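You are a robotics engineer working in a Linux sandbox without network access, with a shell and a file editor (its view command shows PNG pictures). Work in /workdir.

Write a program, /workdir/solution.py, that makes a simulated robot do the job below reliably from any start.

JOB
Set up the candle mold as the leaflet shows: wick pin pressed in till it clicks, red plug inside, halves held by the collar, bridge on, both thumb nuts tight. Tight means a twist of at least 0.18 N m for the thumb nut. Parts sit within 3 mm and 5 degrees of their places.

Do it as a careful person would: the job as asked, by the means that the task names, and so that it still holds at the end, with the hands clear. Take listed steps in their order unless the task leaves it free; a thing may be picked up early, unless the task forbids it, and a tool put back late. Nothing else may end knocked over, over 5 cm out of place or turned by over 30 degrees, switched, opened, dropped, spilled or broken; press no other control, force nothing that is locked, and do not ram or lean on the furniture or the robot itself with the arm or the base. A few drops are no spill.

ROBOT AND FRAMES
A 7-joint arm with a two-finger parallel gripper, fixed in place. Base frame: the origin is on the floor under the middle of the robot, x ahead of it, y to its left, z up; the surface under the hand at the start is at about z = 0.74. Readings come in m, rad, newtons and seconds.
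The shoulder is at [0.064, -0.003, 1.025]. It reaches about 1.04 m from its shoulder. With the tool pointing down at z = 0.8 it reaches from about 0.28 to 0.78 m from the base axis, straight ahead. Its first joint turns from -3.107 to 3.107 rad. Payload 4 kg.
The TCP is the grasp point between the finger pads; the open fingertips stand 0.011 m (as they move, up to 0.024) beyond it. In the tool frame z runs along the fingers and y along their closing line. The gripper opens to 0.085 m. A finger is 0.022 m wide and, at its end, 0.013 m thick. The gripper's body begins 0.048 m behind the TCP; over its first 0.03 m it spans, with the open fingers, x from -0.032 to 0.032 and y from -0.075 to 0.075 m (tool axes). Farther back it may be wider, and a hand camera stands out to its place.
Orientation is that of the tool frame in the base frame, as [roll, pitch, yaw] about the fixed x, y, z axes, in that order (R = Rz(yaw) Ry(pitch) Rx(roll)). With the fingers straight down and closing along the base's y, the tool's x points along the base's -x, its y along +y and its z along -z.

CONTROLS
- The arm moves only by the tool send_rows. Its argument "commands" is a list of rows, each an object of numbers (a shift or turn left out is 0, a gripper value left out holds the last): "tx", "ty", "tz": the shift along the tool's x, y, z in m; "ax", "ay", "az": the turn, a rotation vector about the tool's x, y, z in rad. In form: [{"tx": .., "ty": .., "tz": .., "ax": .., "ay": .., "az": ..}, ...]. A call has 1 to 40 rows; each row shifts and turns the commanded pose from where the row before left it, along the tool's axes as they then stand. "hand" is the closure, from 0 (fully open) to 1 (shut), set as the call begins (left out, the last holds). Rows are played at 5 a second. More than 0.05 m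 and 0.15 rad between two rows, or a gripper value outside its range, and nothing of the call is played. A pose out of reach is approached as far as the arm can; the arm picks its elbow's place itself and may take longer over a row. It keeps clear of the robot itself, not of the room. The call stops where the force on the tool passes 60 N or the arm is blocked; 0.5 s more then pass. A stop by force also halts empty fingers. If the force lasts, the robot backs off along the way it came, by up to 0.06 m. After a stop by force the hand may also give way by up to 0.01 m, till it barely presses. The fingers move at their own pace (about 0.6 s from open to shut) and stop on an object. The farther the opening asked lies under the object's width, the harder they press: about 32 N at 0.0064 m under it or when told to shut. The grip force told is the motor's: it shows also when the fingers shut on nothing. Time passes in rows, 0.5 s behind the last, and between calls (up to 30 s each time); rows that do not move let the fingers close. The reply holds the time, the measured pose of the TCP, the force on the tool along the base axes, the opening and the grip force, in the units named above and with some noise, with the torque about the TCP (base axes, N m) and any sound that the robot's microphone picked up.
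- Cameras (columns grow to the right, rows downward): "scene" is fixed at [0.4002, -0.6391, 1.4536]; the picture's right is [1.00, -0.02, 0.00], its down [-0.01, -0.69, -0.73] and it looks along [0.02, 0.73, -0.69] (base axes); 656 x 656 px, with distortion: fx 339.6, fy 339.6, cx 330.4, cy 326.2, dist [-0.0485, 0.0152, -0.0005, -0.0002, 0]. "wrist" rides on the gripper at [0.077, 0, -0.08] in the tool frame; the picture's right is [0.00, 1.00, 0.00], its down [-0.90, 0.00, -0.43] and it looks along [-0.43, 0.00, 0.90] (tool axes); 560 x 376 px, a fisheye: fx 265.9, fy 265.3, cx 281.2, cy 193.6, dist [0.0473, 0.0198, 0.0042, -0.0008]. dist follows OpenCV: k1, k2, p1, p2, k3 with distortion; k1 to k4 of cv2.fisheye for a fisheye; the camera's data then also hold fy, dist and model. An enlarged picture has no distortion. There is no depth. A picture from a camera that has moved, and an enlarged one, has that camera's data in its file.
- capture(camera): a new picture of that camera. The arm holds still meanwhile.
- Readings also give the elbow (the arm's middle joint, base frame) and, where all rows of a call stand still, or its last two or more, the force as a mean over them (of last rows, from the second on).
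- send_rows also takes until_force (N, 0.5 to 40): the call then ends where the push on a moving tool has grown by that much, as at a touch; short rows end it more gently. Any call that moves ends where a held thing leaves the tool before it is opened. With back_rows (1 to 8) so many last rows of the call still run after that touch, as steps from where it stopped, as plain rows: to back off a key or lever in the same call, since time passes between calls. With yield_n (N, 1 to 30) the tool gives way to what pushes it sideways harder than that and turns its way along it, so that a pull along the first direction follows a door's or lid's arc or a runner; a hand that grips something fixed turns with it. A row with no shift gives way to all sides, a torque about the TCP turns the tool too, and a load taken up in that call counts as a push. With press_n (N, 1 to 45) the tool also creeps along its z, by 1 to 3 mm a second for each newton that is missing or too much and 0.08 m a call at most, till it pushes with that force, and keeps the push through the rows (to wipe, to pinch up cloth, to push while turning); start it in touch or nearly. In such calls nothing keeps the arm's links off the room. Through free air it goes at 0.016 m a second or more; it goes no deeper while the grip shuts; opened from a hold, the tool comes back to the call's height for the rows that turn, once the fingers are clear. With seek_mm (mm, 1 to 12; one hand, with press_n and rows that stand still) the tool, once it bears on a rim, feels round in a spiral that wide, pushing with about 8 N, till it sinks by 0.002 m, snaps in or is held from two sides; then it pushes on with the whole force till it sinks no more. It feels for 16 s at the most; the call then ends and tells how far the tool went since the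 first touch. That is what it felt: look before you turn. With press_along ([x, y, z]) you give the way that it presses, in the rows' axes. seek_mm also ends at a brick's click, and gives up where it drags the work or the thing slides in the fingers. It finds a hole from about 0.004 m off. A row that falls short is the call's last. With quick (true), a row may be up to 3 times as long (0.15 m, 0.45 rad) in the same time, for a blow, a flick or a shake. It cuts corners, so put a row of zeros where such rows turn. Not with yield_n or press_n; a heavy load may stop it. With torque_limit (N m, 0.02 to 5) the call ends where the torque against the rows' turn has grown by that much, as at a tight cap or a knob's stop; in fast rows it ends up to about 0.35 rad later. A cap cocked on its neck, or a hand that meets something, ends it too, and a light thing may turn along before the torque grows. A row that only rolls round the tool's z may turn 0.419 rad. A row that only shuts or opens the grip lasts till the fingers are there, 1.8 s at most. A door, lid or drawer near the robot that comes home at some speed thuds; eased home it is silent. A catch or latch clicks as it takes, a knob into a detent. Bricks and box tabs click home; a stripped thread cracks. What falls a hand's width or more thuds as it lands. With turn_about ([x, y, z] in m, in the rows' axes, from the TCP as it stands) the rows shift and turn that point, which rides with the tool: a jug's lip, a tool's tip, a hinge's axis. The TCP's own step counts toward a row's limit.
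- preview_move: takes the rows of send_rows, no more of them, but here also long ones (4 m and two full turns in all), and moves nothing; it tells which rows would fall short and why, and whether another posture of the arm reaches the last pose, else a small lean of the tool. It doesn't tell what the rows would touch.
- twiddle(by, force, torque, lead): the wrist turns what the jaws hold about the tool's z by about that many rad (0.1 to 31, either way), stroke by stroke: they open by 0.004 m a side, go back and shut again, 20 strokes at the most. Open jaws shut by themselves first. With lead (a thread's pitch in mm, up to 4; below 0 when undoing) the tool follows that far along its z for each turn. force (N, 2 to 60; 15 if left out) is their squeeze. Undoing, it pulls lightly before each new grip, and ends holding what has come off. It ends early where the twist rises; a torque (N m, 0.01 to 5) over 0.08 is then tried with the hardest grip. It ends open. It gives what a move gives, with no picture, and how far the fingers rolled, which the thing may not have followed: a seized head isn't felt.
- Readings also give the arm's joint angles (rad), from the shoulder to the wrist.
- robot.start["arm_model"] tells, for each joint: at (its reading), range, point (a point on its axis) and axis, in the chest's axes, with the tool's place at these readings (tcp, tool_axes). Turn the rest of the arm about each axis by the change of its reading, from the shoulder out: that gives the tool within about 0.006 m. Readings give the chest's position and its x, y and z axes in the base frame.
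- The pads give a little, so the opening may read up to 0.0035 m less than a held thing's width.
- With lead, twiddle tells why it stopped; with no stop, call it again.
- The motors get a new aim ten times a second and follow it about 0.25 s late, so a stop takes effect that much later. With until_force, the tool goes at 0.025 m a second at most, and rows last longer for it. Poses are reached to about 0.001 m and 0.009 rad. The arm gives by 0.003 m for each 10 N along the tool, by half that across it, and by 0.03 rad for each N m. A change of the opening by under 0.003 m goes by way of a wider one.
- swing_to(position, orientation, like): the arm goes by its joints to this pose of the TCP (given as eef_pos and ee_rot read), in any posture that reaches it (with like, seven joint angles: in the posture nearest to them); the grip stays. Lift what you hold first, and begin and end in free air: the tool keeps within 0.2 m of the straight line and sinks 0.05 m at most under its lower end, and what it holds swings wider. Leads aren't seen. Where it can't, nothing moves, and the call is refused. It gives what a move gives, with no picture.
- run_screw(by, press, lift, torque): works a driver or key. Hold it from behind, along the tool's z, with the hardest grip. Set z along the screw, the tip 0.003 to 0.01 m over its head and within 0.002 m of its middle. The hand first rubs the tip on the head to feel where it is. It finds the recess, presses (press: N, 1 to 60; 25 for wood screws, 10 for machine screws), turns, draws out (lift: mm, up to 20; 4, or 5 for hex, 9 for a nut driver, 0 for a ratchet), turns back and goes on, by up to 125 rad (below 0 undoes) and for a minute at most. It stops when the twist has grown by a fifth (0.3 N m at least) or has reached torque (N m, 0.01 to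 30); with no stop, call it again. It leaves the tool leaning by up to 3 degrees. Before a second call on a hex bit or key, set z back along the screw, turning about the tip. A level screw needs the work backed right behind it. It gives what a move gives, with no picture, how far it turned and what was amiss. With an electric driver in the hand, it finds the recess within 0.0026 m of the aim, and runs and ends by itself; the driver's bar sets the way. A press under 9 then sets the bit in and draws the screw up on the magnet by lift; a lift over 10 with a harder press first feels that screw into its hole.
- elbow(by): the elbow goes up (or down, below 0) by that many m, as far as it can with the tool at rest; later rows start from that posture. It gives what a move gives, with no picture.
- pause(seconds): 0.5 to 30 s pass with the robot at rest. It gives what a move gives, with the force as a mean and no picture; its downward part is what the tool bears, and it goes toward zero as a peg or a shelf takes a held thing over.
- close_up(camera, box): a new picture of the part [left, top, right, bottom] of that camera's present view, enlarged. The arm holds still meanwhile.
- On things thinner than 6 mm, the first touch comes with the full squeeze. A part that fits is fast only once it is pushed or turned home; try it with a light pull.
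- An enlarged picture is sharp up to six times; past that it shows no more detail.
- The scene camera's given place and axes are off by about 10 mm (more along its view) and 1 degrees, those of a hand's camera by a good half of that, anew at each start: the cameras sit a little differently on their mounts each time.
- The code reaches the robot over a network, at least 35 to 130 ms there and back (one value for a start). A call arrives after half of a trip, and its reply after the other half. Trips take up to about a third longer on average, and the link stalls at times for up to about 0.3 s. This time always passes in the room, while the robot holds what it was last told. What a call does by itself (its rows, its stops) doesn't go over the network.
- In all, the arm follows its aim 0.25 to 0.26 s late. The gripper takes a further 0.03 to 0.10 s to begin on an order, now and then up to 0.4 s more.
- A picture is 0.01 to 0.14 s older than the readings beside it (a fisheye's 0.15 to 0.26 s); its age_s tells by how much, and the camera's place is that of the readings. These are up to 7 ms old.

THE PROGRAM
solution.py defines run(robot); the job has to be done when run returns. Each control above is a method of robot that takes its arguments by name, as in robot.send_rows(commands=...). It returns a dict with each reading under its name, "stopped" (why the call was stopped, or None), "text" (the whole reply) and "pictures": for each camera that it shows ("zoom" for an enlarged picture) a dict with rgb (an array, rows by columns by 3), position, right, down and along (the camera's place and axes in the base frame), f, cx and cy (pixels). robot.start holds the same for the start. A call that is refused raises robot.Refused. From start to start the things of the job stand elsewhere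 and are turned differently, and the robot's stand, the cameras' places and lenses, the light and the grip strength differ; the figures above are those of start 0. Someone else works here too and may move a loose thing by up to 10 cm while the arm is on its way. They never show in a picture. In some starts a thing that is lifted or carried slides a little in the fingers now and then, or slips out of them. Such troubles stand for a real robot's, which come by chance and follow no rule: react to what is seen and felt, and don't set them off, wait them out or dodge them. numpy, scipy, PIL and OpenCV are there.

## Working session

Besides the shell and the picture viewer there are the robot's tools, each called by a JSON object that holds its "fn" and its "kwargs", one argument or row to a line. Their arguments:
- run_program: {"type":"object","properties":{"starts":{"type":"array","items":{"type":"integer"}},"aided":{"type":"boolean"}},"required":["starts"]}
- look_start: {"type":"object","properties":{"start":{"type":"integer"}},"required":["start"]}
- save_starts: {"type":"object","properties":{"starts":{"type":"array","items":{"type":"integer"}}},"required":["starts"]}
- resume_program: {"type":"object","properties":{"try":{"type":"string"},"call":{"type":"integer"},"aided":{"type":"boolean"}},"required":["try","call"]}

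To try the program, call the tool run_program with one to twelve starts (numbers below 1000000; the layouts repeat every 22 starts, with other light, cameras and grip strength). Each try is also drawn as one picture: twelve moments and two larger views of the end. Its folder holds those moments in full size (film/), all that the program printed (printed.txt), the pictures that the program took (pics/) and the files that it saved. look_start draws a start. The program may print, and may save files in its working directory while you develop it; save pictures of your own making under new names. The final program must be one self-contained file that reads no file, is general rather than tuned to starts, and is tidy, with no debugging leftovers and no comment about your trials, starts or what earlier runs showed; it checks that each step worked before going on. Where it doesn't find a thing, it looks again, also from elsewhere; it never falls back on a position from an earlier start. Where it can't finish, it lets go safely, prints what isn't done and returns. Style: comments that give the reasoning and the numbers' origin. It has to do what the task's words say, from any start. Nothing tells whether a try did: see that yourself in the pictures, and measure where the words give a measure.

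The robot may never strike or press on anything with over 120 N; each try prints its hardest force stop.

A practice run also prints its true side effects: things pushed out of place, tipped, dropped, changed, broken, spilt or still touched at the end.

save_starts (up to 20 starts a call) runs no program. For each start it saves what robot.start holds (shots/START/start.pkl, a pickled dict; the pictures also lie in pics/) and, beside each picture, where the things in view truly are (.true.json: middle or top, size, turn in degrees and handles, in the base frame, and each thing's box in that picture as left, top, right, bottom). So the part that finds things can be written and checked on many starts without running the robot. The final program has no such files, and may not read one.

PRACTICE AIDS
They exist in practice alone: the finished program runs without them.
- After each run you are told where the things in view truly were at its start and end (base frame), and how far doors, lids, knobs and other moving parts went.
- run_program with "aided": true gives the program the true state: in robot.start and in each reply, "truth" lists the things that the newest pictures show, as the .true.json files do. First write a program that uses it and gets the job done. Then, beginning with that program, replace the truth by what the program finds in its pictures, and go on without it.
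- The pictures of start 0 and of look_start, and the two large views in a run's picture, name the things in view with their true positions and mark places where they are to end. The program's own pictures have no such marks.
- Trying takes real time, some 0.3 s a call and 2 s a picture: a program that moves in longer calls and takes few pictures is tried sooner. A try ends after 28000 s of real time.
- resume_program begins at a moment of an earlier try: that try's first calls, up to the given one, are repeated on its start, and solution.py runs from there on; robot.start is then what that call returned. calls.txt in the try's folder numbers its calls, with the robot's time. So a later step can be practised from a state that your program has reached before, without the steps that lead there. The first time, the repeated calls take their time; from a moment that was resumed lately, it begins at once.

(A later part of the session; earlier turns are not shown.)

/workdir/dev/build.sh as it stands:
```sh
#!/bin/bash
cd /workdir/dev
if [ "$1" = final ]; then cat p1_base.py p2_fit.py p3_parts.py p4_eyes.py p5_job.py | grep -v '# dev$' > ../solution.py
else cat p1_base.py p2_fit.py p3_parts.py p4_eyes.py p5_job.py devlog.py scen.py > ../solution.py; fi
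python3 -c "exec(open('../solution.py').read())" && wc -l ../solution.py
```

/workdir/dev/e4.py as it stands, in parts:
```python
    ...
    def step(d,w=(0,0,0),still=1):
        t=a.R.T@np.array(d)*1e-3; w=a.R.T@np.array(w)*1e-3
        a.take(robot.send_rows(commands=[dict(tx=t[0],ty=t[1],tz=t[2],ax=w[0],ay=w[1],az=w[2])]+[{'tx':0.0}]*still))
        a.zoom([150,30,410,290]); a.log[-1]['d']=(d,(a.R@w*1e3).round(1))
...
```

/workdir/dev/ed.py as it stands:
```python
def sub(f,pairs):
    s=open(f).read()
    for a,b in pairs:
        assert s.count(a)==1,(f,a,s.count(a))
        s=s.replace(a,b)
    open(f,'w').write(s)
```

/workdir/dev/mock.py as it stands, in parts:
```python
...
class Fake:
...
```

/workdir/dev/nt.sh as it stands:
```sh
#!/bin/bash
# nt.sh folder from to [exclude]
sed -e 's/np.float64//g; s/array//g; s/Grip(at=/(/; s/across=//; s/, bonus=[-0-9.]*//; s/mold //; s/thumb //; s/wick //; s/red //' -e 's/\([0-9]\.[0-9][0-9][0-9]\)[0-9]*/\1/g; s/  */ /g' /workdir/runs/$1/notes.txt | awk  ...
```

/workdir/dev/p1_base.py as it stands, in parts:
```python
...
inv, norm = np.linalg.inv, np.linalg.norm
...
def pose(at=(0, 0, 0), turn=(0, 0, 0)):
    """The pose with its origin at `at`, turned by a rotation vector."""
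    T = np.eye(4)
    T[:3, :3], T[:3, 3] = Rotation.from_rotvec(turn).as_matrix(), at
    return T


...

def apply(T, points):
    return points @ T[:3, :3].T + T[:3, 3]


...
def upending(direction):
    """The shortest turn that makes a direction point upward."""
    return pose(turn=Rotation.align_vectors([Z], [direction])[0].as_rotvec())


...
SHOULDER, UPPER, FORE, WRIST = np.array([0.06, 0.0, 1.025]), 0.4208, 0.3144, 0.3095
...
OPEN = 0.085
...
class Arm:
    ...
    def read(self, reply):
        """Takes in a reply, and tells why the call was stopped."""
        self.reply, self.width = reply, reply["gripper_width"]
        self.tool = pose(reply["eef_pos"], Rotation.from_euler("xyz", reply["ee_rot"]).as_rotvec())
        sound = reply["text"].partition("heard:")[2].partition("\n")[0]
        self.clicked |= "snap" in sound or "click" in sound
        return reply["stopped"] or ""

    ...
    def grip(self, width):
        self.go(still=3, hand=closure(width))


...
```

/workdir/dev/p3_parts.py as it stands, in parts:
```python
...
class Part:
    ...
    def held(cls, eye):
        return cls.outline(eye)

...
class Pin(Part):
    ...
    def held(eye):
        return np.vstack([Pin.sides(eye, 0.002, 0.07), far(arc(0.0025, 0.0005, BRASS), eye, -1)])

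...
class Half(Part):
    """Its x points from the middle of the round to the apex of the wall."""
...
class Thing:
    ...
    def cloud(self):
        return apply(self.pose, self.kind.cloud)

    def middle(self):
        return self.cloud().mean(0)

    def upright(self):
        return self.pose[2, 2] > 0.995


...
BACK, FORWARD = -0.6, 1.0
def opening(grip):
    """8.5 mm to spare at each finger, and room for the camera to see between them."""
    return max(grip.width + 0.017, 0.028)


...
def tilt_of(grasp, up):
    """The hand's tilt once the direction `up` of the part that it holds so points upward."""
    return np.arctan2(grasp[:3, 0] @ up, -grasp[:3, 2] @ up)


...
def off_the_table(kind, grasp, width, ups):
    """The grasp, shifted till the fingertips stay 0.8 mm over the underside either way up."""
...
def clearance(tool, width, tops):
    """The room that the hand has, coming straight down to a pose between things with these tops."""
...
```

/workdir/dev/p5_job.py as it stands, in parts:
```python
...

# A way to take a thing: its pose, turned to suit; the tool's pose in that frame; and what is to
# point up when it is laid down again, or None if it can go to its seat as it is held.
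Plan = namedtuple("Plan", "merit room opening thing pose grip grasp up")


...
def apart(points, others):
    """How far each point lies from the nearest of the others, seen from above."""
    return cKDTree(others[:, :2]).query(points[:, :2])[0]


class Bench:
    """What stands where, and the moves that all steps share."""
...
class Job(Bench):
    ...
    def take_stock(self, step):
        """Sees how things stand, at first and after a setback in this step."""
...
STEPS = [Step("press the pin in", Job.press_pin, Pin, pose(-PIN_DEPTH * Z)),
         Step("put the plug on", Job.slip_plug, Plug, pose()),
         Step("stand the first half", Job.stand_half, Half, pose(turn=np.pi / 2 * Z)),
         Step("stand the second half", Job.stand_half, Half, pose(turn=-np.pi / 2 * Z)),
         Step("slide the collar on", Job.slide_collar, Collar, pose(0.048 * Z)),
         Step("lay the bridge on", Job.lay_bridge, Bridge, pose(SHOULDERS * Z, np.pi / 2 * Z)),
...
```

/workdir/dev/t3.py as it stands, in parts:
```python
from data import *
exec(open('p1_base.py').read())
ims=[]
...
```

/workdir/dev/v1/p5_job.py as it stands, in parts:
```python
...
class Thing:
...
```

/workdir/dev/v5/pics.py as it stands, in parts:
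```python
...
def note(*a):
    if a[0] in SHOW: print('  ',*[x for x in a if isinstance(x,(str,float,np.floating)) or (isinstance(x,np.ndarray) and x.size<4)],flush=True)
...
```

```bash
cd /workdir; n=$(grep "step lay the bridge" runs/039_start165/notes.txt | head -1 | sed 's/^\[\([0-9]*\).*/\1/'); dev/nt.sh 039_start165 $n 1145 "search|views|] step|foot" | head -90
```

```text
[654 t=1284] sits collar 0.550 [-0.11 0.03 1.17] [-0.2 1.11 -0. ] | err [-0.1 -0.2 0.3] tilt 1.1/0
[659 t=1289] tip 0.842 [ -1.51 -1.98 103.97] | err [ 0.5 -0.1 -0.3] tilt 1.3/1
[672 t=1310] tip 0.933 [ -0.21 0.45 104. ] | err [ 0.1 0. -1.3] tilt 0.3/0
[672 t=1310] take bridge 0.008 [0.75 0.04 0.74] tilt 0.000 ((0, 0, 0.011), ([0., 1., 0.]), width=0.02) None
[674 t=1312] sight bridge 0.858 [-0.21 1.11 0. ] | err [-0.2 0.5 -0.3] tilt 0.0/0
[678 t=1320] sight bridge 0.750 [-0.03 -0.5 0. ] | err [-0.2 -0. -0.3] tilt 0.0/0
[682 t=1325] shut bridge 0.020
[683 t=1325] hold bridge 0.733 0.733 [-0.18 0.34 0. ] [ 0. -0. 0.18] | err [ 0. 0.3 -0.3] tilt 0.0/0
 !! [684 t=1328] ['STOP stopped in row 6: the held thing left the tool; the commanded pose is now the measuone']
[684 t=1328] setback lay the bridge on the bridge slipped out of the fingers
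[695 t=1344] sits bridge 0.188 [-0.14 1.3 1.69] [ 0.3 -1.66 0.73] | err [-79.4 136.8 96.9] tilt 1.7/180
[717 t=1377] tip 0.925 [ 0.23 0.82 104. ] | err [ 0.1 0.1 -1.3] tilt 0.5/0
[717 t=1377] traces bridge 0.108 [0.73 0.03]
[728 t=1405] edged bridge 0.728 1.000 | err [-0.1 0.2 -0.2] tilt 0.3/180
[728 t=1405] located bridge 0.759 0.870 [ 0. -0. 1.] | err [-0.1 0.2 -0.2] tilt 0.3/180
[728 t=1405] take bridge 0.008 [0.72 0.03 0.74] tilt 0.000 ((0, 0, 0.011), ([0., 1., 0.]), width=0.02) None
[730 t=1417] sight bridge 0.858 [0.04 0.24 0. ] | err [-0. 0.4 -0.3] tilt 0.0/180
[734 t=1425] sight bridge 0.867 [ 0.12 -0.21 0. ] | err [ 0.1 0.2 -0.3] tilt 0.0/180
[742 t=1434] shut bridge 0.020
[743 t=1434] hold bridge 0.642 0.642 [ 0.06 -0.1 0. ] [-0. -0. -0.04] | err [-0. 0.1 -0.3] tilt 0.0/180
 !! [744 t=1436] ['heard: thud']
[744 t=1436] setback lay the bridge on the bridge slipped out of the fingers
[754 t=1452] sits bridge 0.192 [ 0.25 0.49 -0.23] [-0.12 0.14 -0.13] | err [-151.5 109.9 94.9] tilt 0.2/180
[775 t=1484] tip 0.942 [ 0.65 0.83 103.99] | err [ 0.3 0.1 -1.3] tilt 0.6/0
[775 t=1484] traces bridge 0.183 [0.79 0.05]
[785 t=1510] edged bridge 0.723 0.993 | err [ 0.1 0.3 -0.1] tilt 0.5/180
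[785 t=1510] located bridge 0.823 1.000 [-0. 0.01 1. ] | err [ 0.1 0.3 -0.1] tilt 0.5/180
[785 t=1510] shove bridge 0.009 [ 0.77 -0.03 0.77] [ 0.05 0.29 -0.96] [ 8.68 49.24 0. ]
[802 t=1558] edged bridge 0.650 0.970 | err [-0.3 -0.2 0.5] tilt 1.6/180
[802 t=1558] located bridge 0.836 1.180 [ 0. -0.03 1. ] | err [-0.3 -0.2 0.5] tilt 1.6/180
[813 t=1590] edged bridge 0.728 0.976 | err [-0.2 -0.3 0.1] tilt 1.1/180
[813 t=1590] located bridge 0.796 1.030 [-0. -0.02 1. ] | err [-0.2 -0.3 0.1] tilt 1.1/180
[813 t=1590] take bridge -1.020 [0.8 0.07 0.74] tilt 0.000 ((0, 0, 0.011), ([0., 1., 0.]), width=0.02) None
[813 t=1590] setback lay the bridge on the bridge is out of reach
[823 t=1618] sits bridge 0.188 [0.39 1.99 1.37] [-0.62 -0.88 0.33] | err [-166.2 100.2 96.5] tilt 1.1/180
[844 t=1649] tip 0.917 [ 0.61 0.94 103.99] | err [ 0. 0.2 -1.3] tilt 0.6/0
[844 t=1649] traces bridge 0.254 [0.8 0.07]
[854 t=1675] edged bridge 0.722 0.978 | err [-0.2 -0.2 -0.1] tilt 0.9/180
[854 t=1675] located bridge 0.800 1.020 [-0. -0.02 1. ] | err [-0.2 -0.2 -0.1] tilt 0.9/180
[854 t=1675] shove bridge 0.006 [0.81 0.15 0.77] [ 0.29 -0.05 -0.96] [ -8.68 -49.24 0. ]
[871 t=1723] edged bridge 0.743 0.982 | err [-0.1 -0.3 0.3] tilt 1.6/180
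[871 t=1723] located bridge 0.769 0.910 [-0. -0.03 1. ] | err [-0.1 -0.3 0.3] tilt 1.6/180
[871 t=1723] shove bridge 0.008 [ 0.78 -0.06 0.77] [ 0.05 0.29 -0.96] [ 8.68 49.24 0. ]
[887 t=1770] edged bridge 0.733 0.987 | err [0. 0.5 0.1] tilt 1.4/180
[887 t=1770] located bridge 0.785 0.970 [-0. 0.02 1. ] | err [0. 0.5 0.1] tilt 1.4/180
[887 t=1770] shove bridge 0.007 [ 0.78 -0.02 0.77] [ 0.05 0.29 -0.96] [ 8.68 49.24 0. ]
[902 t=1818] edged bridge 0.318 0.947 | err [0.7 0.1 0.1] tilt 16.0/180
[902 t=1818] located bridge 0.843 1.190 [ 0. -0.32 0.95] | err [ 0.7 -0.1 2.1] tilt 18.8/180
[902 t=1818] take bridge -0.035 [0.82 0.08 0.74] tilt 0.000 ((-0.04, 0, 0.006), ([-0., -1., -0.]), width=0.02) [0. 0. 1.]
[906 t=1840] setback lay the bridge on something is in the way
[917 t=1858] sits bridge 0.192 [-0.03 0.7 -0.95] [-0.03 0.19 -0.08] | err [-180.5 85.7 94.2] tilt 0.2/180
[938 t=1889] tip 0.883 [ -0.22 1.51 103.99] | err [ 0.1 0.4 -1.3] tilt 0.8/0
[949 t=1905] tip 0.925 [ 0.16 0.23 104. ] | err [ 0.3 -0.2 -1.3] tilt 0.1/0
[949 t=1905] traces bridge 0.249 [0.82 0.08]
[959 t=1931] edged bridge 0.438 0.929 | err [ 1.7 0. -0.2] tilt 29.1/180
[959 t=1931] located bridge 0.840 1.150 [0.01 0.49 0.87] | err [ 1.7 0. -0.2] tilt 29.1/180
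[959 t=1931] take bridge -0.037 [0.82 0.08 0.75] tilt -0.000 ((0, 0, 0.011), ([0., 1., 0.]), width=0.02) [0. 0. 1.]
[971 t=1963] shut bridge 0.000
[971 t=1963] setback lay the bridge on the fingers missed the bridge
[981 t=1978] sits bridge 0.146 [-0.36 0.41 -1.3 ] [0.59 0.71 0.35] | err [-194.1 86.1 93.9] tilt 0.9/180
[1002 t=2012] tip 0.892 [ -0.24 0.25 104. ] | err [ 0.3 -0.3 -1.3] tilt 0.2/0
[1002 t=2012] traces bridge 0.218 [0.83 0.08]
[1012 t=2039] edged bridge 0.787 0.978 | err [0.3 0.1 0.1] tilt 1.1/180
[1012 t=2039] located bridge 0.846 1.160 [0. 0.02 1. ] | err [0.3 0.1 0.1] tilt 1.1/180
[1012 t=2039] take bridge -1.020 [0.83 0.08 0.74] tilt 0.000 ((0, 0, 0.011), ([0., 1., 0.]), width=0.02) None
[1012 t=2039] setback lay the bridge on the bridge is out of reach
[1023 t=2066] sits bridge 0.171 [0.18 1.57 1.33] [-0.14 -1.39 0.6 ] | err [-195.7 87. 96.5] tilt 1.4/180
[1045 t=2100] tip 0.933 [ 0.65 0.28 104. ] | err [ 0.2 -0.2 -1.3] tilt 0.4/0
[1045 t=2100] traces bridge 0.217 [0.83 0.08]
[1057 t=2128] edged bridge 0.845 0.967 | err [ 0.3 -0. 0.1] tilt 1.1/180
[1057 t=2128] located bridge 0.852 1.180 [0. 0.02 1. ] | err [ 0.3 -0. 0.1] tilt 1.1/180
[1057 t=2128] take bridge -1.020 [0.83 0.08 0.74] tilt 0.000 ((0, 0, 0.011), ([0., 1., 0.]), width=0.02) None
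[1057 t=2128] setback lay the bridge on the bridge is out of reach
[1068 t=2159] sits bridge 0.188 [0.38 1.38 1.67] [ 0.58 -1.55 0.76] | err [-195.4 87.3 96.8] tilt 1.7/180
[1090 t=2193] tip 0.908 [ 0.14 -0.12 104. ] | err [ 0.1 -0.3 -1.3] tilt 0.1/0
[1090 t=2193] traces bridge 0.217 [0.83 0.08]
[1101 t=2221] edged bridge 0.800 0.965 | err [ 0.2 0.1 -0.2] tilt 0.6/180
[1101 t=2221] located bridge 0.864 1.170 [-0. 0.01 1. ] | err [ 0.2 0.1 -0.2] tilt 0.6/180
[1101 t=2221] take bridge -1.020 [0.83 0.08 0.74] tilt 0.000 ((0, 0, 0.011), ([0., 1., 0.]), width=0.02) None
[1101 t=2221] setback lay the bridge on the bridge is out of reach
[1111 t=2251] sits bridge 0.204 [-1.04 -0.59 -2.66] [-0.38 0.85 -0.26] | err [-192.9 85.6 92.5] tilt 0.9/180
[1133 t=2285] tip 0.917 [ -0.2 0.08 104. ] | err [ 0.4 -0.3 -1.3] tilt 0.1/0
[1133 t=2285] traces bridge 0.215 [0.83 0.08]
[1143 t=2311] edged bridge 0.830 0.986 | err [0.2 0. 0.1] tilt 1.2/180
[1143 t=2311] located bridge 0.849 1.140 [-0. -0.02 1. ] | err [0.2 0. 0.1] tilt 1.2/180
[1143 t=2311] take bridge -1.020 [0.83 0.08 0.74] tilt 0.000 ((0, 0, 0.011), ([0., 1., 0.]), width=0.02) None
[1143 t=2311] setback lay the bridge on the bridge is out of reach
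```

```bash
cd /workdir/dev; sed -n 370,400p p5_job.py; sed -n 440,512p p5_job.py; cat far.py | head -40
```

```text
        return room - 0.02 * (room < 0) - 0.006 * (bend < 0.3) - 0.0005 * turn

    def plans(self, thing, own, grips, tilts):
        """Each way to take a thing. Laying it down costs as much as 7 mm of room, and so does each
        quarter turn that it needs after that."""
        kind, others = thing.kind, self.tops(self.besides(thing))
        tops, low = np.vstack([others, thing.cloud()]), thing.cloud()[:, 2].min()
        for turn, grip, tilt in product(kind.alike, grips, tilts):
            part = thing.pose @ pose(turn=turn * Z)
            roll = abs(part[2, :3] @ grip.across)
            if roll > 0.72 or apply(part, np.array(grip.at))[2] < low + 0.0005:
                continue
            grasp = inv(part) @ gripping(part, grip, tilt)
            if any(grip is each for each in own) and (
                    -0.75 < tilt_of(grasp, Z) < -0.4 if kind is Pin
                    else thing.upright() and tilt == 0):
                due, up = -1, Z
            else:
                due, up = min(rests(kind, grasp, part[2, :3]), key=lambda rest: rest[0],
                              default=(3, part[2, :3]))
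            tool = part @ off_the_table(kind, grasp, grip.width, (part[2, :3], up))
            for width in (opening(grip), grip.width + 0.006):       # 3 mm a side will do at a pinch
                if (room := self.room(tool, width, tops)) > 0:
                    break
            if room > 0 and clearance(tool, grip.width - 0.006, others) < 0:
                room = -0.003       # the fingers would shut on its neighbour too
            failed = sum(norm((tool - other) * [1, 1, 1, 20]) < 0.4 for other in self.tried)
            merit = (self.merit(tool, room) + grip.bonus
                     - 0.007 * (due + 1) - 0.002 * abs(tilt) - 0.01 * roll - 0.005 * failed)
            yield Plan(merit, room, width, thing, part, grip, inv(part) @ tool,
                       up if due >= 0 else None)
        self.rise()
        return True

    def pick(self, kind, count):
        """Takes a part in one of its own grips. One that has fallen over, is hemmed in or stands
        too far off is first turned and laid down where the hand gets at it."""
        things, own = self.find(kind, count), count == 1 and kind.last_grips or kind.grips
        for _ in range(6):
            plans = [plan for thing in things for plan in self.plans(thing, own, own, kind.tilts)]
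            if not any(plan.up is None and plan.merit > 0 for plan in plans):
                plans += [plan for thing in things for plan in self.plans(
                    thing, own, kind.grips + kind.last_grips + kind.catches, np.arange(-3, 6) / 5)]
            plan = max(plans, key=lambda plan: plan.merit)
            thing, known = plan.thing, False
            # The hand's boxes are some 3 mm too large; each grasp that fails asks for more room.
            if plan.room > 0.003 * (len(self.tried) - 1) or not self.shove(thing):
                self.take(plan)
                if plan.up is None:
                    return
                stood = thing.upright()
                self.set_down(plan.up)
                known = stood or kind is Half and thing.upright()
            things = [thing]
            if not known:
                things = [self.inspect(kind, thing.middle(), self.besides(thing))]
                if not things[0]:
                    raise Setback(f"the {kind.name} has rolled away")
        raise Setback(f"the {kind.name} can't be stood up")

    def take(self, plan):
        thing = plan.thing
        kind, thing.pose = thing.kind, plan.pose
        note("take", kind.name, plan.merit, thing.pose[:3, 3], "tilt", tilt_of(thing.pose @ plan.grasp, Z), plan.grip, plan.up)  # dev
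        if plan.merit < -0.5:
            raise Setback(f"the {kind.name} is out of reach")
        self.opening, standing = plan.opening, thing.upright()
        self.tried.append(thing.pose @ plan.grasp)

        def over(gap):
            """The grasp, raised till the fingertips are so far over the part."""
            tool = thing.pose @ plan.grasp
            return pose((thing.cloud()[:, 2].max() + gap + 0.024 - tool[2, 3]) * Z) @ tool

        self.travel(over(0.05), hand=closure(self.opening))
        if standing:
            self.sight(thing, 0.008, kind is Pin and self.two_views(thing.middle(), Pin.size))
            self.travel(over(0.05))
            self.sink(over(0.012))
            self.move(still=1)
            self.sight(thing, 0.004)
        else:
            self.sink(over(0.012))
        self.settle(over(0.012))
        # In any but the part's own grip the tips may graze the table, so they feel the last bit;
        # for a lying pin they have to.
        own = standing and plan.up is None
        short = pose(0.003 * (not own) * Z) @ thing.pose @ plan.grasp
        self.sink(short)
        self.settle(short, 0.015 * Z)
        if not own:
            self.lower(0.009 if kind is Pin and not standing else 0.003, force=2)
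        self.arm.grip(0)
        note("shut", kind.name, self.arm.width)  # dev
        self.least = max(0.002, own * (plan.grip.width - 0.005))
        if not self.least < self.arm.width < plan.grip.width + (0.003 if own else 0.008):
            self.misses[kind] += 1
            raise Setback(f"the fingers missed the {kind.name}")
        self.held, self.hold, self.plan = thing, inv(self.arm.tool) @ thing.pose, plan
        self.tried = []
        if own and kind is not Pin:     # the fingers have centred and squared it, while it stands
            self.check_hold([0.001, 0.002, 0, 0, 0, 0.03], 0.003)

    def check_hold(self, spread=None, reach=0.005):
# best first plan for a half that lies at a distance from the shoulder, by heading
src=open('mock.py').read(); exec(src[:src.index('for n in map(int')])
import lay
TR=next(t for t in map(lay.layout,range(22)) if any(x['name']=='mold foot' for x in t)); r=Fake(); job=Job(r); job.take_stock(STEPS[0]); job.clutter=np.zeros((0,3))
for name,kind,up in (('half dome',Half,X),('half cup',Half,-X),('half rocked',Half,(-.93,-.37,0)),('pin',Pin,X),('nut edge',Nut,X),('nut',Nut,Z),('collar',Collar,Z),('plug',Plug,Z),('bridge',Bridge,Z)):
    print(name)
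    for rad in (.72,.74,.76,.78,.80,.83):
        row=[]
        for yaw in np.radians(np.arange(0,360,30)):
            th=Thing(kind,pose(turn=yaw*Z)@upending(np.array(up,float))); c=th.middle(); th.pose=pose((SHOULDER[0]+rad*np.cos(-.3)-c[0],rad*np.sin(-.3)-c[1],job.table-th.cloud()[:,2].min()))@th.pose
            job.loose=[th]; m=max(p.merit for p in job.plans(th,kind.grips,kind.grips+kind.catches,np.arange(-3,6)/5))
            row.append('   X' if m<-.5 else '%4.0f'%(m*1e3))
        print('  %.2f'%rad,*row,flush=True)
```

```bash
cd /workdir/dev; cat > e.py <<'EOF'
from ed import sub
sub('p1_base.py',[('''def apply(T, points):''','''def swung(point, angle):
    """The turn about the upright through a point."""
    return pose(point, angle * Z) @ pose(-point)


def apply(T, points):''')])
sub('p5_job.py',[('''# A way to take a thing: its pose, turned to suit; the tool's pose in that frame; and what is to
# point up when it is laid down again, or None if it can go to its seat as it is held.
Plan = namedtuple("Plan", "merit room opening thing pose grip grasp up")
''','''# A way to take a thing: its pose, turned to suit; the tool's pose in that frame; the swing that the
# shutting fingers give it; and what is to point up when it is laid down again, or None if it can
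# go to its seat as it is held.
Plan = namedtuple("Plan", "merit room opening thing pose grip grasp swing up")
'''),
('''    def plans(self, thing, own, grips, tilts):
''','''    def plans(self, thing, own, grips, tilts, skew=0.0):
'''),
('''            roll = abs(part[2, :3] @ grip.across)
            if roll > 0.72 or apply(part, np.array(grip.at))[2] < low + 0.0005:
''','''            at, roll = apply(part, np.array(grip.at)), abs(part[2, :3] @ grip.across)
            if roll > 0.72 or at[2] < low + 0.0005:
'''),
('''            tool = part @ off_the_table(kind, grasp, grip.width, (part[2, :3], up))
            for width in (opening(grip), grip.width + 0.006):       # 3 mm a side will do at a pinch
                if (room := self.room(tool, width, tops)) > 0:
                    break
            if room > 0 and clearance(tool, grip.width - 0.006, others) < 0:
                room = -0.003       # the fingers would shut on its neighbour too
''','''            swing = swung(at, skew)
            tool = swing @ part @ off_the_table(kind, grasp, grip.width, (part[2, :3], up))
            for width in (opening(grip), grip.width + 0.006):       # 3 mm a side will do at a pinch
                width = min(width + 0.04 * abs(skew), OPEN)
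                if (room := self.room(tool, width, tops)) > 0:
                    break
            if room > 0 and (clearance(tool, grip.width - 0.006, others) < 0
                             or skew and apart(others, apply(swing, thing.cloud())).min() < 0.003):
                room = -0.003       # the fingers would shut on a neighbour, or swing it into one
'''),
('''            yield Plan(merit, room, width, thing, part, grip, inv(part) @ tool,
''','''            yield Plan(merit, room, width, thing, part, grip, inv(part) @ tool, swing,
'''),
('''        for _ in range(6):
            plans = [plan for thing in things for plan in self.plans(thing, own, own, kind.tilts)]
            if not any(plan.up is None and plan.merit > 0 for plan in plans):
                plans += [plan for thing in things for plan in self.plans(
                    thing, own, kind.grips + kind.last_grips + kind.catches, np.arange(-3, 6) / 5)]
''','''        grips, tilts = kind.grips + kind.last_grips + kind.catches, np.linspace(BACK, FORWARD, 9)
        for _ in range(6):
            plans = [plan for thing in things for plan in self.plans(thing, own, own, kind.tilts)]
            if not any(plan.up is None and plan.merit > 0 for plan in plans):
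                plans += [plan for thing in things for plan in self.plans(thing, own, grips, tilts)]
            if not any(plan.room > 0 for plan in plans):
                # Where a long part lies crosswise, only a hand turned askew gains reach by tilting.
                plans += [plan for thing, skew in product(things, (-0.5, 0.5))
                          for plan in self.plans(thing, [], grips, tilts, skew)]
'''),
('''        self.held, self.hold, self.plan = thing, inv(self.arm.tool) @ thing.pose, plan
''','''        thing.pose = plan.swing @ thing.pose
        self.held, self.hold, self.plan = thing, inv(self.arm.tool) @ thing.pose, plan
'''),
('''                    else thing.upright() and tilt == 0):''','''                    else thing.upright() and abs(tilt) < 0.01):'''),
])
EOF
python3 e.py; python3 -c "
import numpy as np; print(np.linspace(-.6,1,9))"; cat > far2.py <<'EOF'
# 165's bridge, and long parts crosswise at a distance
src=open('mock.py').read(); exec(src[:src.index('for n in map(int')])
import lay
TR=next(t for t in map(lay.layout,range(22)) if any(x['name']=='mold foot' for x in t)); r=Fake(); job=Job(r); job.take_stock(STEPS[0]); job.clutter=np.zeros((0,3))
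for name,kind,up in (('half dome',Half,X),('half cup',Half,-X),('pin',Pin,X),('bridge',Bridge,Z),('bridge side',Bridge,Y)):
    print(name)
    for rad in (.74,.77,.80,.83):
        row=[]
        for yaw in np.radians(np.arange(0,180,30))-.3:
            th=Thing(kind,pose(turn=yaw*Z)@upending(np.array(up,float))); c=th.middle(); th.pose=pose((SHOULDER[0]+rad*np.cos(-.3)-c[0],rad*np.sin(-.3)-c[1],job.table-th.cloud()[:,2].min()))@th.pose
            job.loose=[th]; 
            p=max(job.plans(th,kind.grips,kind.grips+kind.catches,np.arange(-3,6)/5),key=lambda p:p.merit); s=' '
            if p.room<=0: p=max([p for sk in(-.5,.5) for p in job.plans(th,[],kind.grips+kind.catches,np.arange(-3,6)/5,sk)],key=lambda p:p.merit); s='s'
            row.append('     X' if p.merit<-.5 else '%5.1f%s'%(p.room*1e3,s))
        print('  %.2f'%rad,*row,flush=True)
EOF
python3 far2.py
```

```text
[-6.00000000e-01 -4.00000000e-01 -2.00000000e-01  1.11022302e-16
  2.00000000e-01  4.00000000e-01  6.00000000e-01  8.00000000e-01
  1.00000000e+00]
half dome
  0.74   8.0    8.0    8.0    8.0s   7.9    7.9 
  0.77   8.0    8.0    8.0    8.0s   7.9    7.9 
  0.80   8.0    8.0    8.0    7.6s   8.0    7.9 
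  0.83   8.0    8.0    8.0s  -8.8s   6.2s   7.8 
half cup
  0.74   8.0    8.0    8.0    3.0    8.0    8.0 
  0.77   8.0    8.0    8.0    3.0    8.0    8.0 
  0.80   8.0    8.0    8.0    3.0    8.0    8.0 
  0.83   8.0    8.0    0.3s   5.8s   4.4s   8.0 
pin
  0.74   8.0    8.0    8.0    8.0s   8.0    8.0 
  0.77   8.0    8.0    8.0    8.0s   8.0    8.0 
  0.80   8.0    8.0    8.0    8.0s   8.0    8.0 
  0.83   8.0    8.0    8.0s  -2.7s   8.0s   8.0 
bridge
  0.74   8.0    8.0    8.0    8.0s   8.0    8.0 
  0.77   8.0    8.0    8.0    8.0s   8.0    8.0 
  0.80   8.0    8.0    8.0    6.3s   8.0    8.0 
  0.83   8.0    8.0    8.0s      X   8.0s   8.0 
bridge side
  0.74   8.0    8.0    8.0    7.7s   8.0    8.0 
  0.77   8.0    8.0    8.0    7.7s   8.0    8.0 
  0.80   8.0    8.0    8.0    7.2s   8.0    8.0 
  0.83   8.0    8.0    7.7s      X   7.7s   8.0 
```

```bash
cd /workdir/dev; cp scen.py scen_gen.py; cat > scen.py <<'EOF'
def _scenario(rng):
    _INJ.append([[Pin.name,Half.name][rng.integers(2)],'check_foot',0,round(rng.uniform(.3,.6),2)])
    note('inject',str(_INJ))
_forced=set(); _plans=Bench.plans; _take=Bench.take
def _plans2(s,thing,own,grips,tilts,skew=0.0):
    force=thing.kind not in _forced and (thing.kind is Bridge or thing.kind in (Pin,Half) and not thing.upright())
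    for p in _plans(s,thing,own,grips,tilts,skew):
        if force and (not skew or abs(tilt_of(p.pose@p.grasp,p.pose[2,:3]*0+Z))<.35): p=p._replace(room=-1,merit=-1)
        yield p
def _take2(s,plan):
    if abs(plan.swing[0,0]-1)>.01: _forced.add(plan.thing.kind); note('skewed',plan.room,plan.opening)
    _take(s,plan)
Bench.plans=_plans2; Bench.take=_take2
class _Enough(BaseException): pass
_do=Job.do
def _do2(s,step):
    if step.kind is Nut: raise _Enough()
    _do(s,step)
Job.do=_do2
_run2=run
def run(robot):
    try: _run2(robot)
    except _Enough: print('bridge done')
EOF
./build.sh
```

```text
1792 ../solution.py
```

{"fn": "run_program", "kwargs": {
  "starts": [174,175,176,177,178,179,180,181],
  "aided": true
}}

```text
start 174: the program ran to its end; ended at 1457 s after 769 calls; force stops 0; side effects: none; picture: runs/040_start174/film.png
truly, at the start (base frame, m): mold plug middle [0.446, 0.465, 0.749], turned -51.0 degrees; mold half middle [0.493, 0.377, 0.78], turned 27.0 degrees; mold half middle [0.535, 0.213, 0.78], turned 12.0 degrees; mold collar middle [0.604, 0.13, 0.749], turned -91.0 degrees; wick bridge middle [0.71, 0.124, 0.746], turned 75.0 degrees; wick pin middle [0.708, 0.556, 0.804], turned -180.0 degrees; thumb nut middle [0.587, 0.058, 0.748], turned 129.0 degrees; thumb nut middle [0.53, 0.037, 0.748], turned -63.0 degrees; mold foot middle [0.64, 0.32, 0.799], turned -90.0 degrees
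truly, at the end (base frame, m): mold plug middle [0.64, 0.32, 0.765], turned -77.0 degrees; mold half middle [0.639, 0.309, 0.796], turned -90.0 degrees; mold half middle [0.639, 0.332, 0.796], turned 90.0 degrees; mold collar middle [0.639, 0.32, 0.813], turned -90.0 degrees; wick bridge middle [0.64, 0.321, 0.842], turned 90.0 degrees; wick pin middle [0.64, 0.32, 0.803], turned 161.0 degrees; thumb nut middle [0.587, 0.058, 0.748], turned 129.0 degrees; thumb nut middle [0.53, 0.037, 0.748], turned -63.0 degrees; mold foot middle [0.64, 0.32, 0.799], turned -90.0 degrees; leaflet middle [0.928, 0.375, 0.873], turned -82.0 degrees; clay bowl bead middle [0.67, -0.085, 0.751], turned -70.0 degrees; clay wheel bead middle [0.58, -0.085, 0.748], turned -70.0 degrees; clay bird middle [0.735, -0.129, 0.763], turned -90.0 degrees
put the plug on: the red plug isn't where it was
stand the first half: the mold half slipped out of the fingers
stand the second half: the mold half slipped out of the fingers
stand the second half: the mold half slipped out of the fingers
stand the second half: the mold half slipped out of the fingers
stand the second half: the mold half slipped out of the fingers
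stand the second half: the mold half slipped out of the fingers
slide the collar on: the collar slipped out of the fingers
bridge done

start 175: the program ran to its end; ended at 1314 s after 667 calls; force stops 0; side effects: none; picture: runs/040_start175/film.png
truly, at the start (base frame, m): mold plug middle [0.504, 0.175, 0.749], turned -28.0 degrees; mold half middle [0.713, 0.283, 0.78], turned 51.0 degrees; mold half middle [0.773, 0.125, 0.78], turned 56.0 degrees; mold collar middle [0.623, -0.017, 0.749], turned -99.0 degrees; wick bridge middle [0.755, -0.13, 0.746], turned -91.0 degrees; wick pin middle [0.709, 0.356, 0.804], turned 180.0 degrees; thumb nut middle [0.542, -0.089, 0.748], turned 73.0 degrees; thumb nut middle [0.492, -0.015, 0.748], turned 55.0 degrees; mold foot middle [0.64, 0.12, 0.799], turned -90.0 degrees
truly, at the end (base frame, m): mold plug middle [0.64, 0.12, 0.765], turned -59.0 degrees; mold half middle [0.64, 0.132, 0.796], turned 90.0 degrees; mold half middle [0.64, 0.109, 0.796], turned -90.0 degrees; mold collar middle [0.64, 0.121, 0.813], turned -98.0 degrees; wick bridge middle [0.64, 0.119, 0.842], turned -90.0 degrees; wick pin middle [0.64, 0.12, 0.803], turned 105.0 degrees; thumb nut middle [0.542, -0.089, 0.748], turned 73.0 degrees; thumb nut middle [0.492, -0.015, 0.748], turned 55.0 degrees; mold foot middle [0.64, 0.12, 0.799], turned -90.0 degrees; leaflet middle [0.946, 0.034, 0.873], turned -87.0 degrees; clay bowl bead middle [0.67, -0.285, 0.751], turned -70.0 degrees; clay wheel bead middle [0.58, -0.285, 0.748], turned -70.0 degrees; clay bird middle [0.735, -0.33, 0.763], turned -90.0 degrees
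press the pin in: the wick pin slipped out of the fingers
stand the second half: the mold half slipped out of the fingers
stand the second half: the mold half slipped out of the fingers
stand the second half: the mold half slipped out of the fingers
stand the second half: the mold half slipped out of the fingers
lay the bridge on: the bridge slipped out of the fingers
bridge done

start 176: the program ran to its end; ended at 754 s after 448 calls; force stops 0; side effects: none; picture: runs/040_start176/film.png
truly, at the start (base frame, m): mold plug middle [0.532, 0.199, 0.749], turned 171.0 degrees; mold half middle [0.62, 0.33, 0.78], turned -43.0 degrees; mold half middle [0.497, 0.281, 0.78], turned 31.0 degrees; mold collar middle [0.571, 0.121, 0.749], turned 116.0 degrees; wick bridge middle [0.693, -0.018, 0.746], turned 78.0 degrees; wick pin middle [0.759, 0.406, 0.804], turned 180.0 degrees; thumb nut middle [0.641, -0.162, 0.748], turned -24.0 degrees; thumb nut middle [0.61, -0.051, 0.748], turned -170.0 degrees; mold foot middle [0.69, 0.17, 0.799], turned -90.0 degrees
truly, at the end (base frame, m): mold plug middle [0.69, 0.17, 0.765], turned 151.0 degrees; mold half middle [0.69, 0.159, 0.796], turned -90.0 degrees; mold half middle [0.69, 0.182, 0.796], turned 90.0 degrees; mold collar middle [0.69, 0.17, 0.813], turned 94.0 degrees; wick bridge middle [0.691, 0.169, 0.842], turned 90.0 degrees; wick pin middle [0.69, 0.17, 0.803], turned -169.0 degrees; thumb nut middle [0.641, -0.162, 0.748], turned -24.0 degrees; thumb nut middle [0.61, -0.051, 0.748], turned -170.0 degrees; mold foot middle [0.69, 0.17, 0.799], turned -90.0 degrees; leaflet middle [0.935, 0.278, 0.873], turned -95.0 degrees; clay bowl bead middle [0.72, -0.235,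 0.751], turned -70.0 degrees; clay wheel bead middle [0.63, -0.235, 0.748], turned -70.0 degrees; clay bird middle [0.785, -0.28, 0.763], turned -90.0 degrees
stand the first half: the mold half slipped out of the fingers
stand the first half: the mold half slipped out of the fingers
stand the second half: the mold half isn't where it was
bridge done

start 177: the program ran to its end; ended at 2390 s after 795 calls; force stops 0; side effects: none; picture: runs/040_start177/film.png
truly, at the start (base frame, m): mold plug middle [0.542, 0.461, 0.749], turned 135.0 degrees; mold half middle [0.761, 0.403, 0.78], turned -132.0 degrees; mold half middle [0.497, 0.255, 0.78], turned -11.0 degrees; mold collar middle [0.574, 0.155, 0.749], turned -100.0 degrees; wick bridge middle [0.732, 0.043, 0.746], turned -55.0 degrees; wick pin middle [0.709, 0.556, 0.804], turned 180.0 degrees; thumb nut middle [0.583, 0.062, 0.748], turned 91.0 degrees; thumb nut middle [0.641, 0.011, 0.748], turned 124.0 degrees
truly, at the end (base frame, m): mold plug middle [0.64, 0.32, 0.765], turned 103.0 degrees; mold half middle [0.761, 0.403, 0.78], turned -132.0 degrees; mold half middle [0.497, 0.255, 0.78], turned -11.0 degrees; mold collar middle [0.574, 0.155, 0.749], turned -100.0 degrees; wick bridge middle [0.732, 0.043, 0.746], turned -55.0 degrees; wick pin middle [0.64, 0.32, 0.803], turned 180.0 degrees; thumb nut middle [0.583, 0.062, 0.748], turned 91.0 degrees; thumb nut middle [0.641, 0.011, 0.748], turned 124.0 degrees; mold foot middle [0.64, 0.32, 0.799], turned -90.0 degrees
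press the pin in: not all the parts are to be seen
press the pin in: not all the parts are to be seen
press the pin in: the wick pin slipped out of the fingers
stand the first half: no mold half is to be seen
stand the first half: no mold half is to be seen
stand the first half: no mold half is to be seen
stand the first half: no mold half is to be seen
stand the first half: no mold half is to be seen
stand the first half: no mold half is to be seen
stand the first half: no mold half is to be seen
stand the first half: no mold half is to be seen
Not done: stand the first half; stand the second half; slide the collar on; lay the bridge on; start the first nut; tighten the first nut; start the second nut; tighten the second nut; try the first nut again

start 178: the program ran to its end; ended at 941 s after 490 calls; force stops 0; side effects: none; picture: runs/040_start178/film.png
truly, at the start (base frame, m): mold plug middle [0.519, 0.32, 0.749], turned 5.0 degrees; mold half middle [0.767, 0.276, 0.78], turned 7.0 degrees; mold half middle [0.496, 0.427, 0.78], turned 174.0 degrees; mold collar middle [0.521, 0.144, 0.749], turned -87.0 degrees; wick bridge middle [0.74, 0.087, 0.746], turned 160.0 degrees; wick pin middle [0.709, 0.456, 0.804], turned 180.0 degrees; thumb nut middle [0.54, 0.003, 0.748], turned -38.0 degrees; thumb nut middle [0.62, -0.027, 0.748], turned -89.0 degrees
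truly, at the end (base frame, m): mold plug middle [0.64, 0.219, 0.765], turned -39.0 degrees; mold half middle [0.64, 0.208, 0.796], turned -90.0 degrees; mold half middle [0.64, 0.232, 0.796], turned 91.0 degrees; mold collar middle [0.64, 0.22, 0.813], turned -117.0 degrees; wick bridge middle [0.639, 0.22, 0.842], turned 90.0 degrees; wick pin middle [0.64, 0.22, 0.803], turned 153.0 degrees; thumb nut middle [0.54, 0.003, 0.748], turned -38.0 degrees; thumb nut middle [0.62, -0.027, 0.748], turned -89.0 degrees; mold foot middle [0.64, 0.22, 0.799], turned -90.0 degrees; leaflet middle [0.943, 0.289, 0.873], turned -93.0 degrees; clay bowl bead middle [0.67, -0.185, 0.751], turned -70.0 degrees; clay wheel bead middle [0.58, -0.185, 0.748], turned -70.0 degrees; clay bird middle [0.735, -0.23, 0.763], turned -90.0 degrees
press the pin in: the wick pin slipped out of the fingers
put the plug on: the red plug slipped out of the fingers
lay the bridge on: the bridge isn't where it was
lay the bridge on: the bridge isn't where it was
bridge done

start 179: the program ran to its end; ended at 672 s after 398 calls; force stops 0; side effects: none; picture: runs/040_start179/film.png
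truly, at the start (base frame, m): mold plug middle [0.552, 0.412, 0.749], turned 154.0 degrees; mold half middle [0.494, 0.286, 0.78], turned 32.0 degrees; mold half middle [0.681, 0.083, 0.78], turned -134.0 degrees; mold collar middle [0.554, 0.149, 0.749], turned 159.0 degrees; wick bridge middle [0.77, 0.042, 0.746], turned -87.0 degrees; wick pin middle [0.759, 0.456, 0.804], turned 180.0 degrees; thumb nut middle [0.643, -0.007, 0.748], turned -54.0 degrees; thumb nut middle [0.702, -0.057, 0.748], turned -157.0 degrees; clay wheel bead middle [0.63, -0.185, 0.748], turned -70.0 degrees; clay ball bead middle [0.63, -0.27, 0.755], turned -70.0 degrees; clay bowl bead middle [0.72, -0.185, 0.751], turned -70.0 degrees; clay barrel bead middle [0.71, -0.27, 0.749], turned -70.0 degrees
truly, at the end (base frame, m): mold plug middle [0.69, 0.219, 0.765], turned 115.0 degrees; mold half middle [0.689, 0.231, 0.796], turned 91.0 degrees; mold half middle [0.69, 0.208, 0.796], turned -89.0 degrees; mold collar middle [0.689, 0.22, 0.813], turned 127.0 degrees; wick bridge middle [0.69, 0.22, 0.842], turned -90.0 degrees; wick pin middle [0.69, 0.22, 0.803], turned 180.0 degrees; thumb nut middle [0.644, -0.007, 0.748], turned -56.0 degrees; thumb nut middle [0.702, -0.057, 0.748], turned -157.0 degrees; mold foot middle [0.69, 0.22, 0.799], turned -90.0 degrees; leaflet middle [0.957, 0.229, 0.873], turned -85.0 degrees; clay bowl bead middle [0.72, -0.185, 0.751], turned -70.0 degrees; clay wheel bead middle [0.63, -0.185, 0.748], turned -70.0 degrees; clay bird middle [0.785, -0.23, 0.763], turned -90.0 degrees
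stand the first half: the mold half slipped out of the fingers
stand the second half: the mold half isn't where it was
bridge done

start 180: the program ran to its end; ended at 927 s after 504 calls; force stops 0; side effects: none; picture: runs/040_start180/film.png
truly, at the start (base frame, m): mold plug middle [0.625, 0.286, 0.749], turned 128.0 degrees; mold half middle [0.861, 0.322, 0.78], turned -104.0 degrees; mold half middle [0.636, 0.146, 0.78], turned 152.0 degrees; mold collar middle [0.562, 0.003, 0.749], turned -15.0 degrees; wick bridge middle [0.763, -0.125, 0.746], turned -1.0 degrees; wick pin middle [0.809, 0.356, 0.804], turned 180.0 degrees; thumb nut middle [0.6, -0.083, 0.748], turned 32.0 degrees; thumb nut middle [0.601, -0.173, 0.748], turned -80.0 degrees; clay wheel bead middle [0.68, -0.285, 0.748], turned -70.0 degrees; clay ball bead middle [0.68, -0.37, 0.755], turned -70.0 degrees; clay bowl bead middle [0.77, -0.285, 0.751], turned -70.0 degrees; clay barrel bead middle [0.76, -0.37, 0.749], turned -70.0 degrees; clay bird middle [0.835, -0.33, 0.763], turned -90.0 degrees; mold foot middle [0.74, 0.12, 0.799], turned -90.0 degrees
truly, at the end (base frame, m): mold plug middle [0.745, 0.12, 0.765], turned 110.0 degrees; mold half middle [0.745, 0.132, 0.796], turned 87.0 degrees; mold half middle [0.744, 0.109, 0.796], turned -93.0 degrees; mold collar middle [0.744, 0.12, 0.813], turned -18.0 degrees; wick bridge middle [0.744, 0.121, 0.842], turned 87.0 degrees; wick pin middle [0.744, 0.12, 0.803], turned -174.0 degrees; thumb nut middle [0.6, -0.083, 0.748], turned 32.0 degrees; thumb nut middle [0.601, -0.173, 0.748], turned -80.0 degrees; mold foot middle [0.744, 0.12, 0.799], turned -93.0 degrees; leaflet middle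 [1.008, 0.118, 0.873], turned -91.0 degrees; clay bowl bead middle [0.77, -0.285, 0.751], turned -70.0 degrees; clay wheel bead middle [0.68, -0.285, 0.748], turned -70.0 degrees; clay bird middle [0.835, -0.33, 0.763], turned -90.0 degrees
stand the first half: the mold half slipped out of the fingers
stand the second half: the fingers missed the mold half
lay the bridge on: the bridge isn't where it was
bridge done

start 181: the program ran to its end; ended at 700 s after 374 calls; force stops 0; side effects: none; picture: runs/040_start181/film.png
truly, at the start (base frame, m): mold plug middle [0.565, 0.315, 0.749], turned 2.0 degrees; mold half middle [0.663, 0.315, 0.78], turned -106.0 degrees; mold half middle [0.549, 0.154, 0.78], turned -177.0 degrees; mold collar middle [0.539, 0.071, 0.749], turned -14.0 degrees; wick bridge middle [0.737, -0.037, 0.746], turned 122.0 degrees; wick pin middle [0.759, 0.406, 0.804], turned 180.0 degrees; thumb nut middle [0.634, -0.074, 0.748], turned 40.0 degrees; thumb nut middle [0.636, -0.135, 0.748], turned 12.0 degrees; mold foot middle [0.69, 0.17, 0.799], turned -90.0 degrees
truly, at the end (base frame, m): mold plug middle [0.69, 0.17, 0.765], turned -19.0 degrees; mold half middle [0.69, 0.159, 0.796], turned -90.0 degrees; mold half middle [0.69, 0.182, 0.796], turned 90.0 degrees; mold collar middle [0.69, 0.17, 0.813], turned -33.0 degrees; wick bridge middle [0.691, 0.17, 0.842], turned 90.0 degrees; wick pin middle [0.69, 0.17, 0.802], turned -160.0 degrees; thumb nut middle [0.634, -0.074, 0.748], turned 40.0 degrees; thumb nut middle [0.636, -0.135, 0.748], turned 12.0 degrees; mold foot middle [0.69, 0.17, 0.799], turned -90.0 degrees; leaflet middle [0.979, 0.254, 0.873], turned -89.0 degrees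; clay bowl bead middle [0.72, -0.235, 0.751], turned -70.0 degrees; clay wheel bead middle [0.63, -0.235, 0.748], turned -70.0 degrees; clay bird middle [0.785, -0.28, 0.763], turned -90.0 degrees
stand the first half: the mold half slipped out of the fingers
bridge done
```

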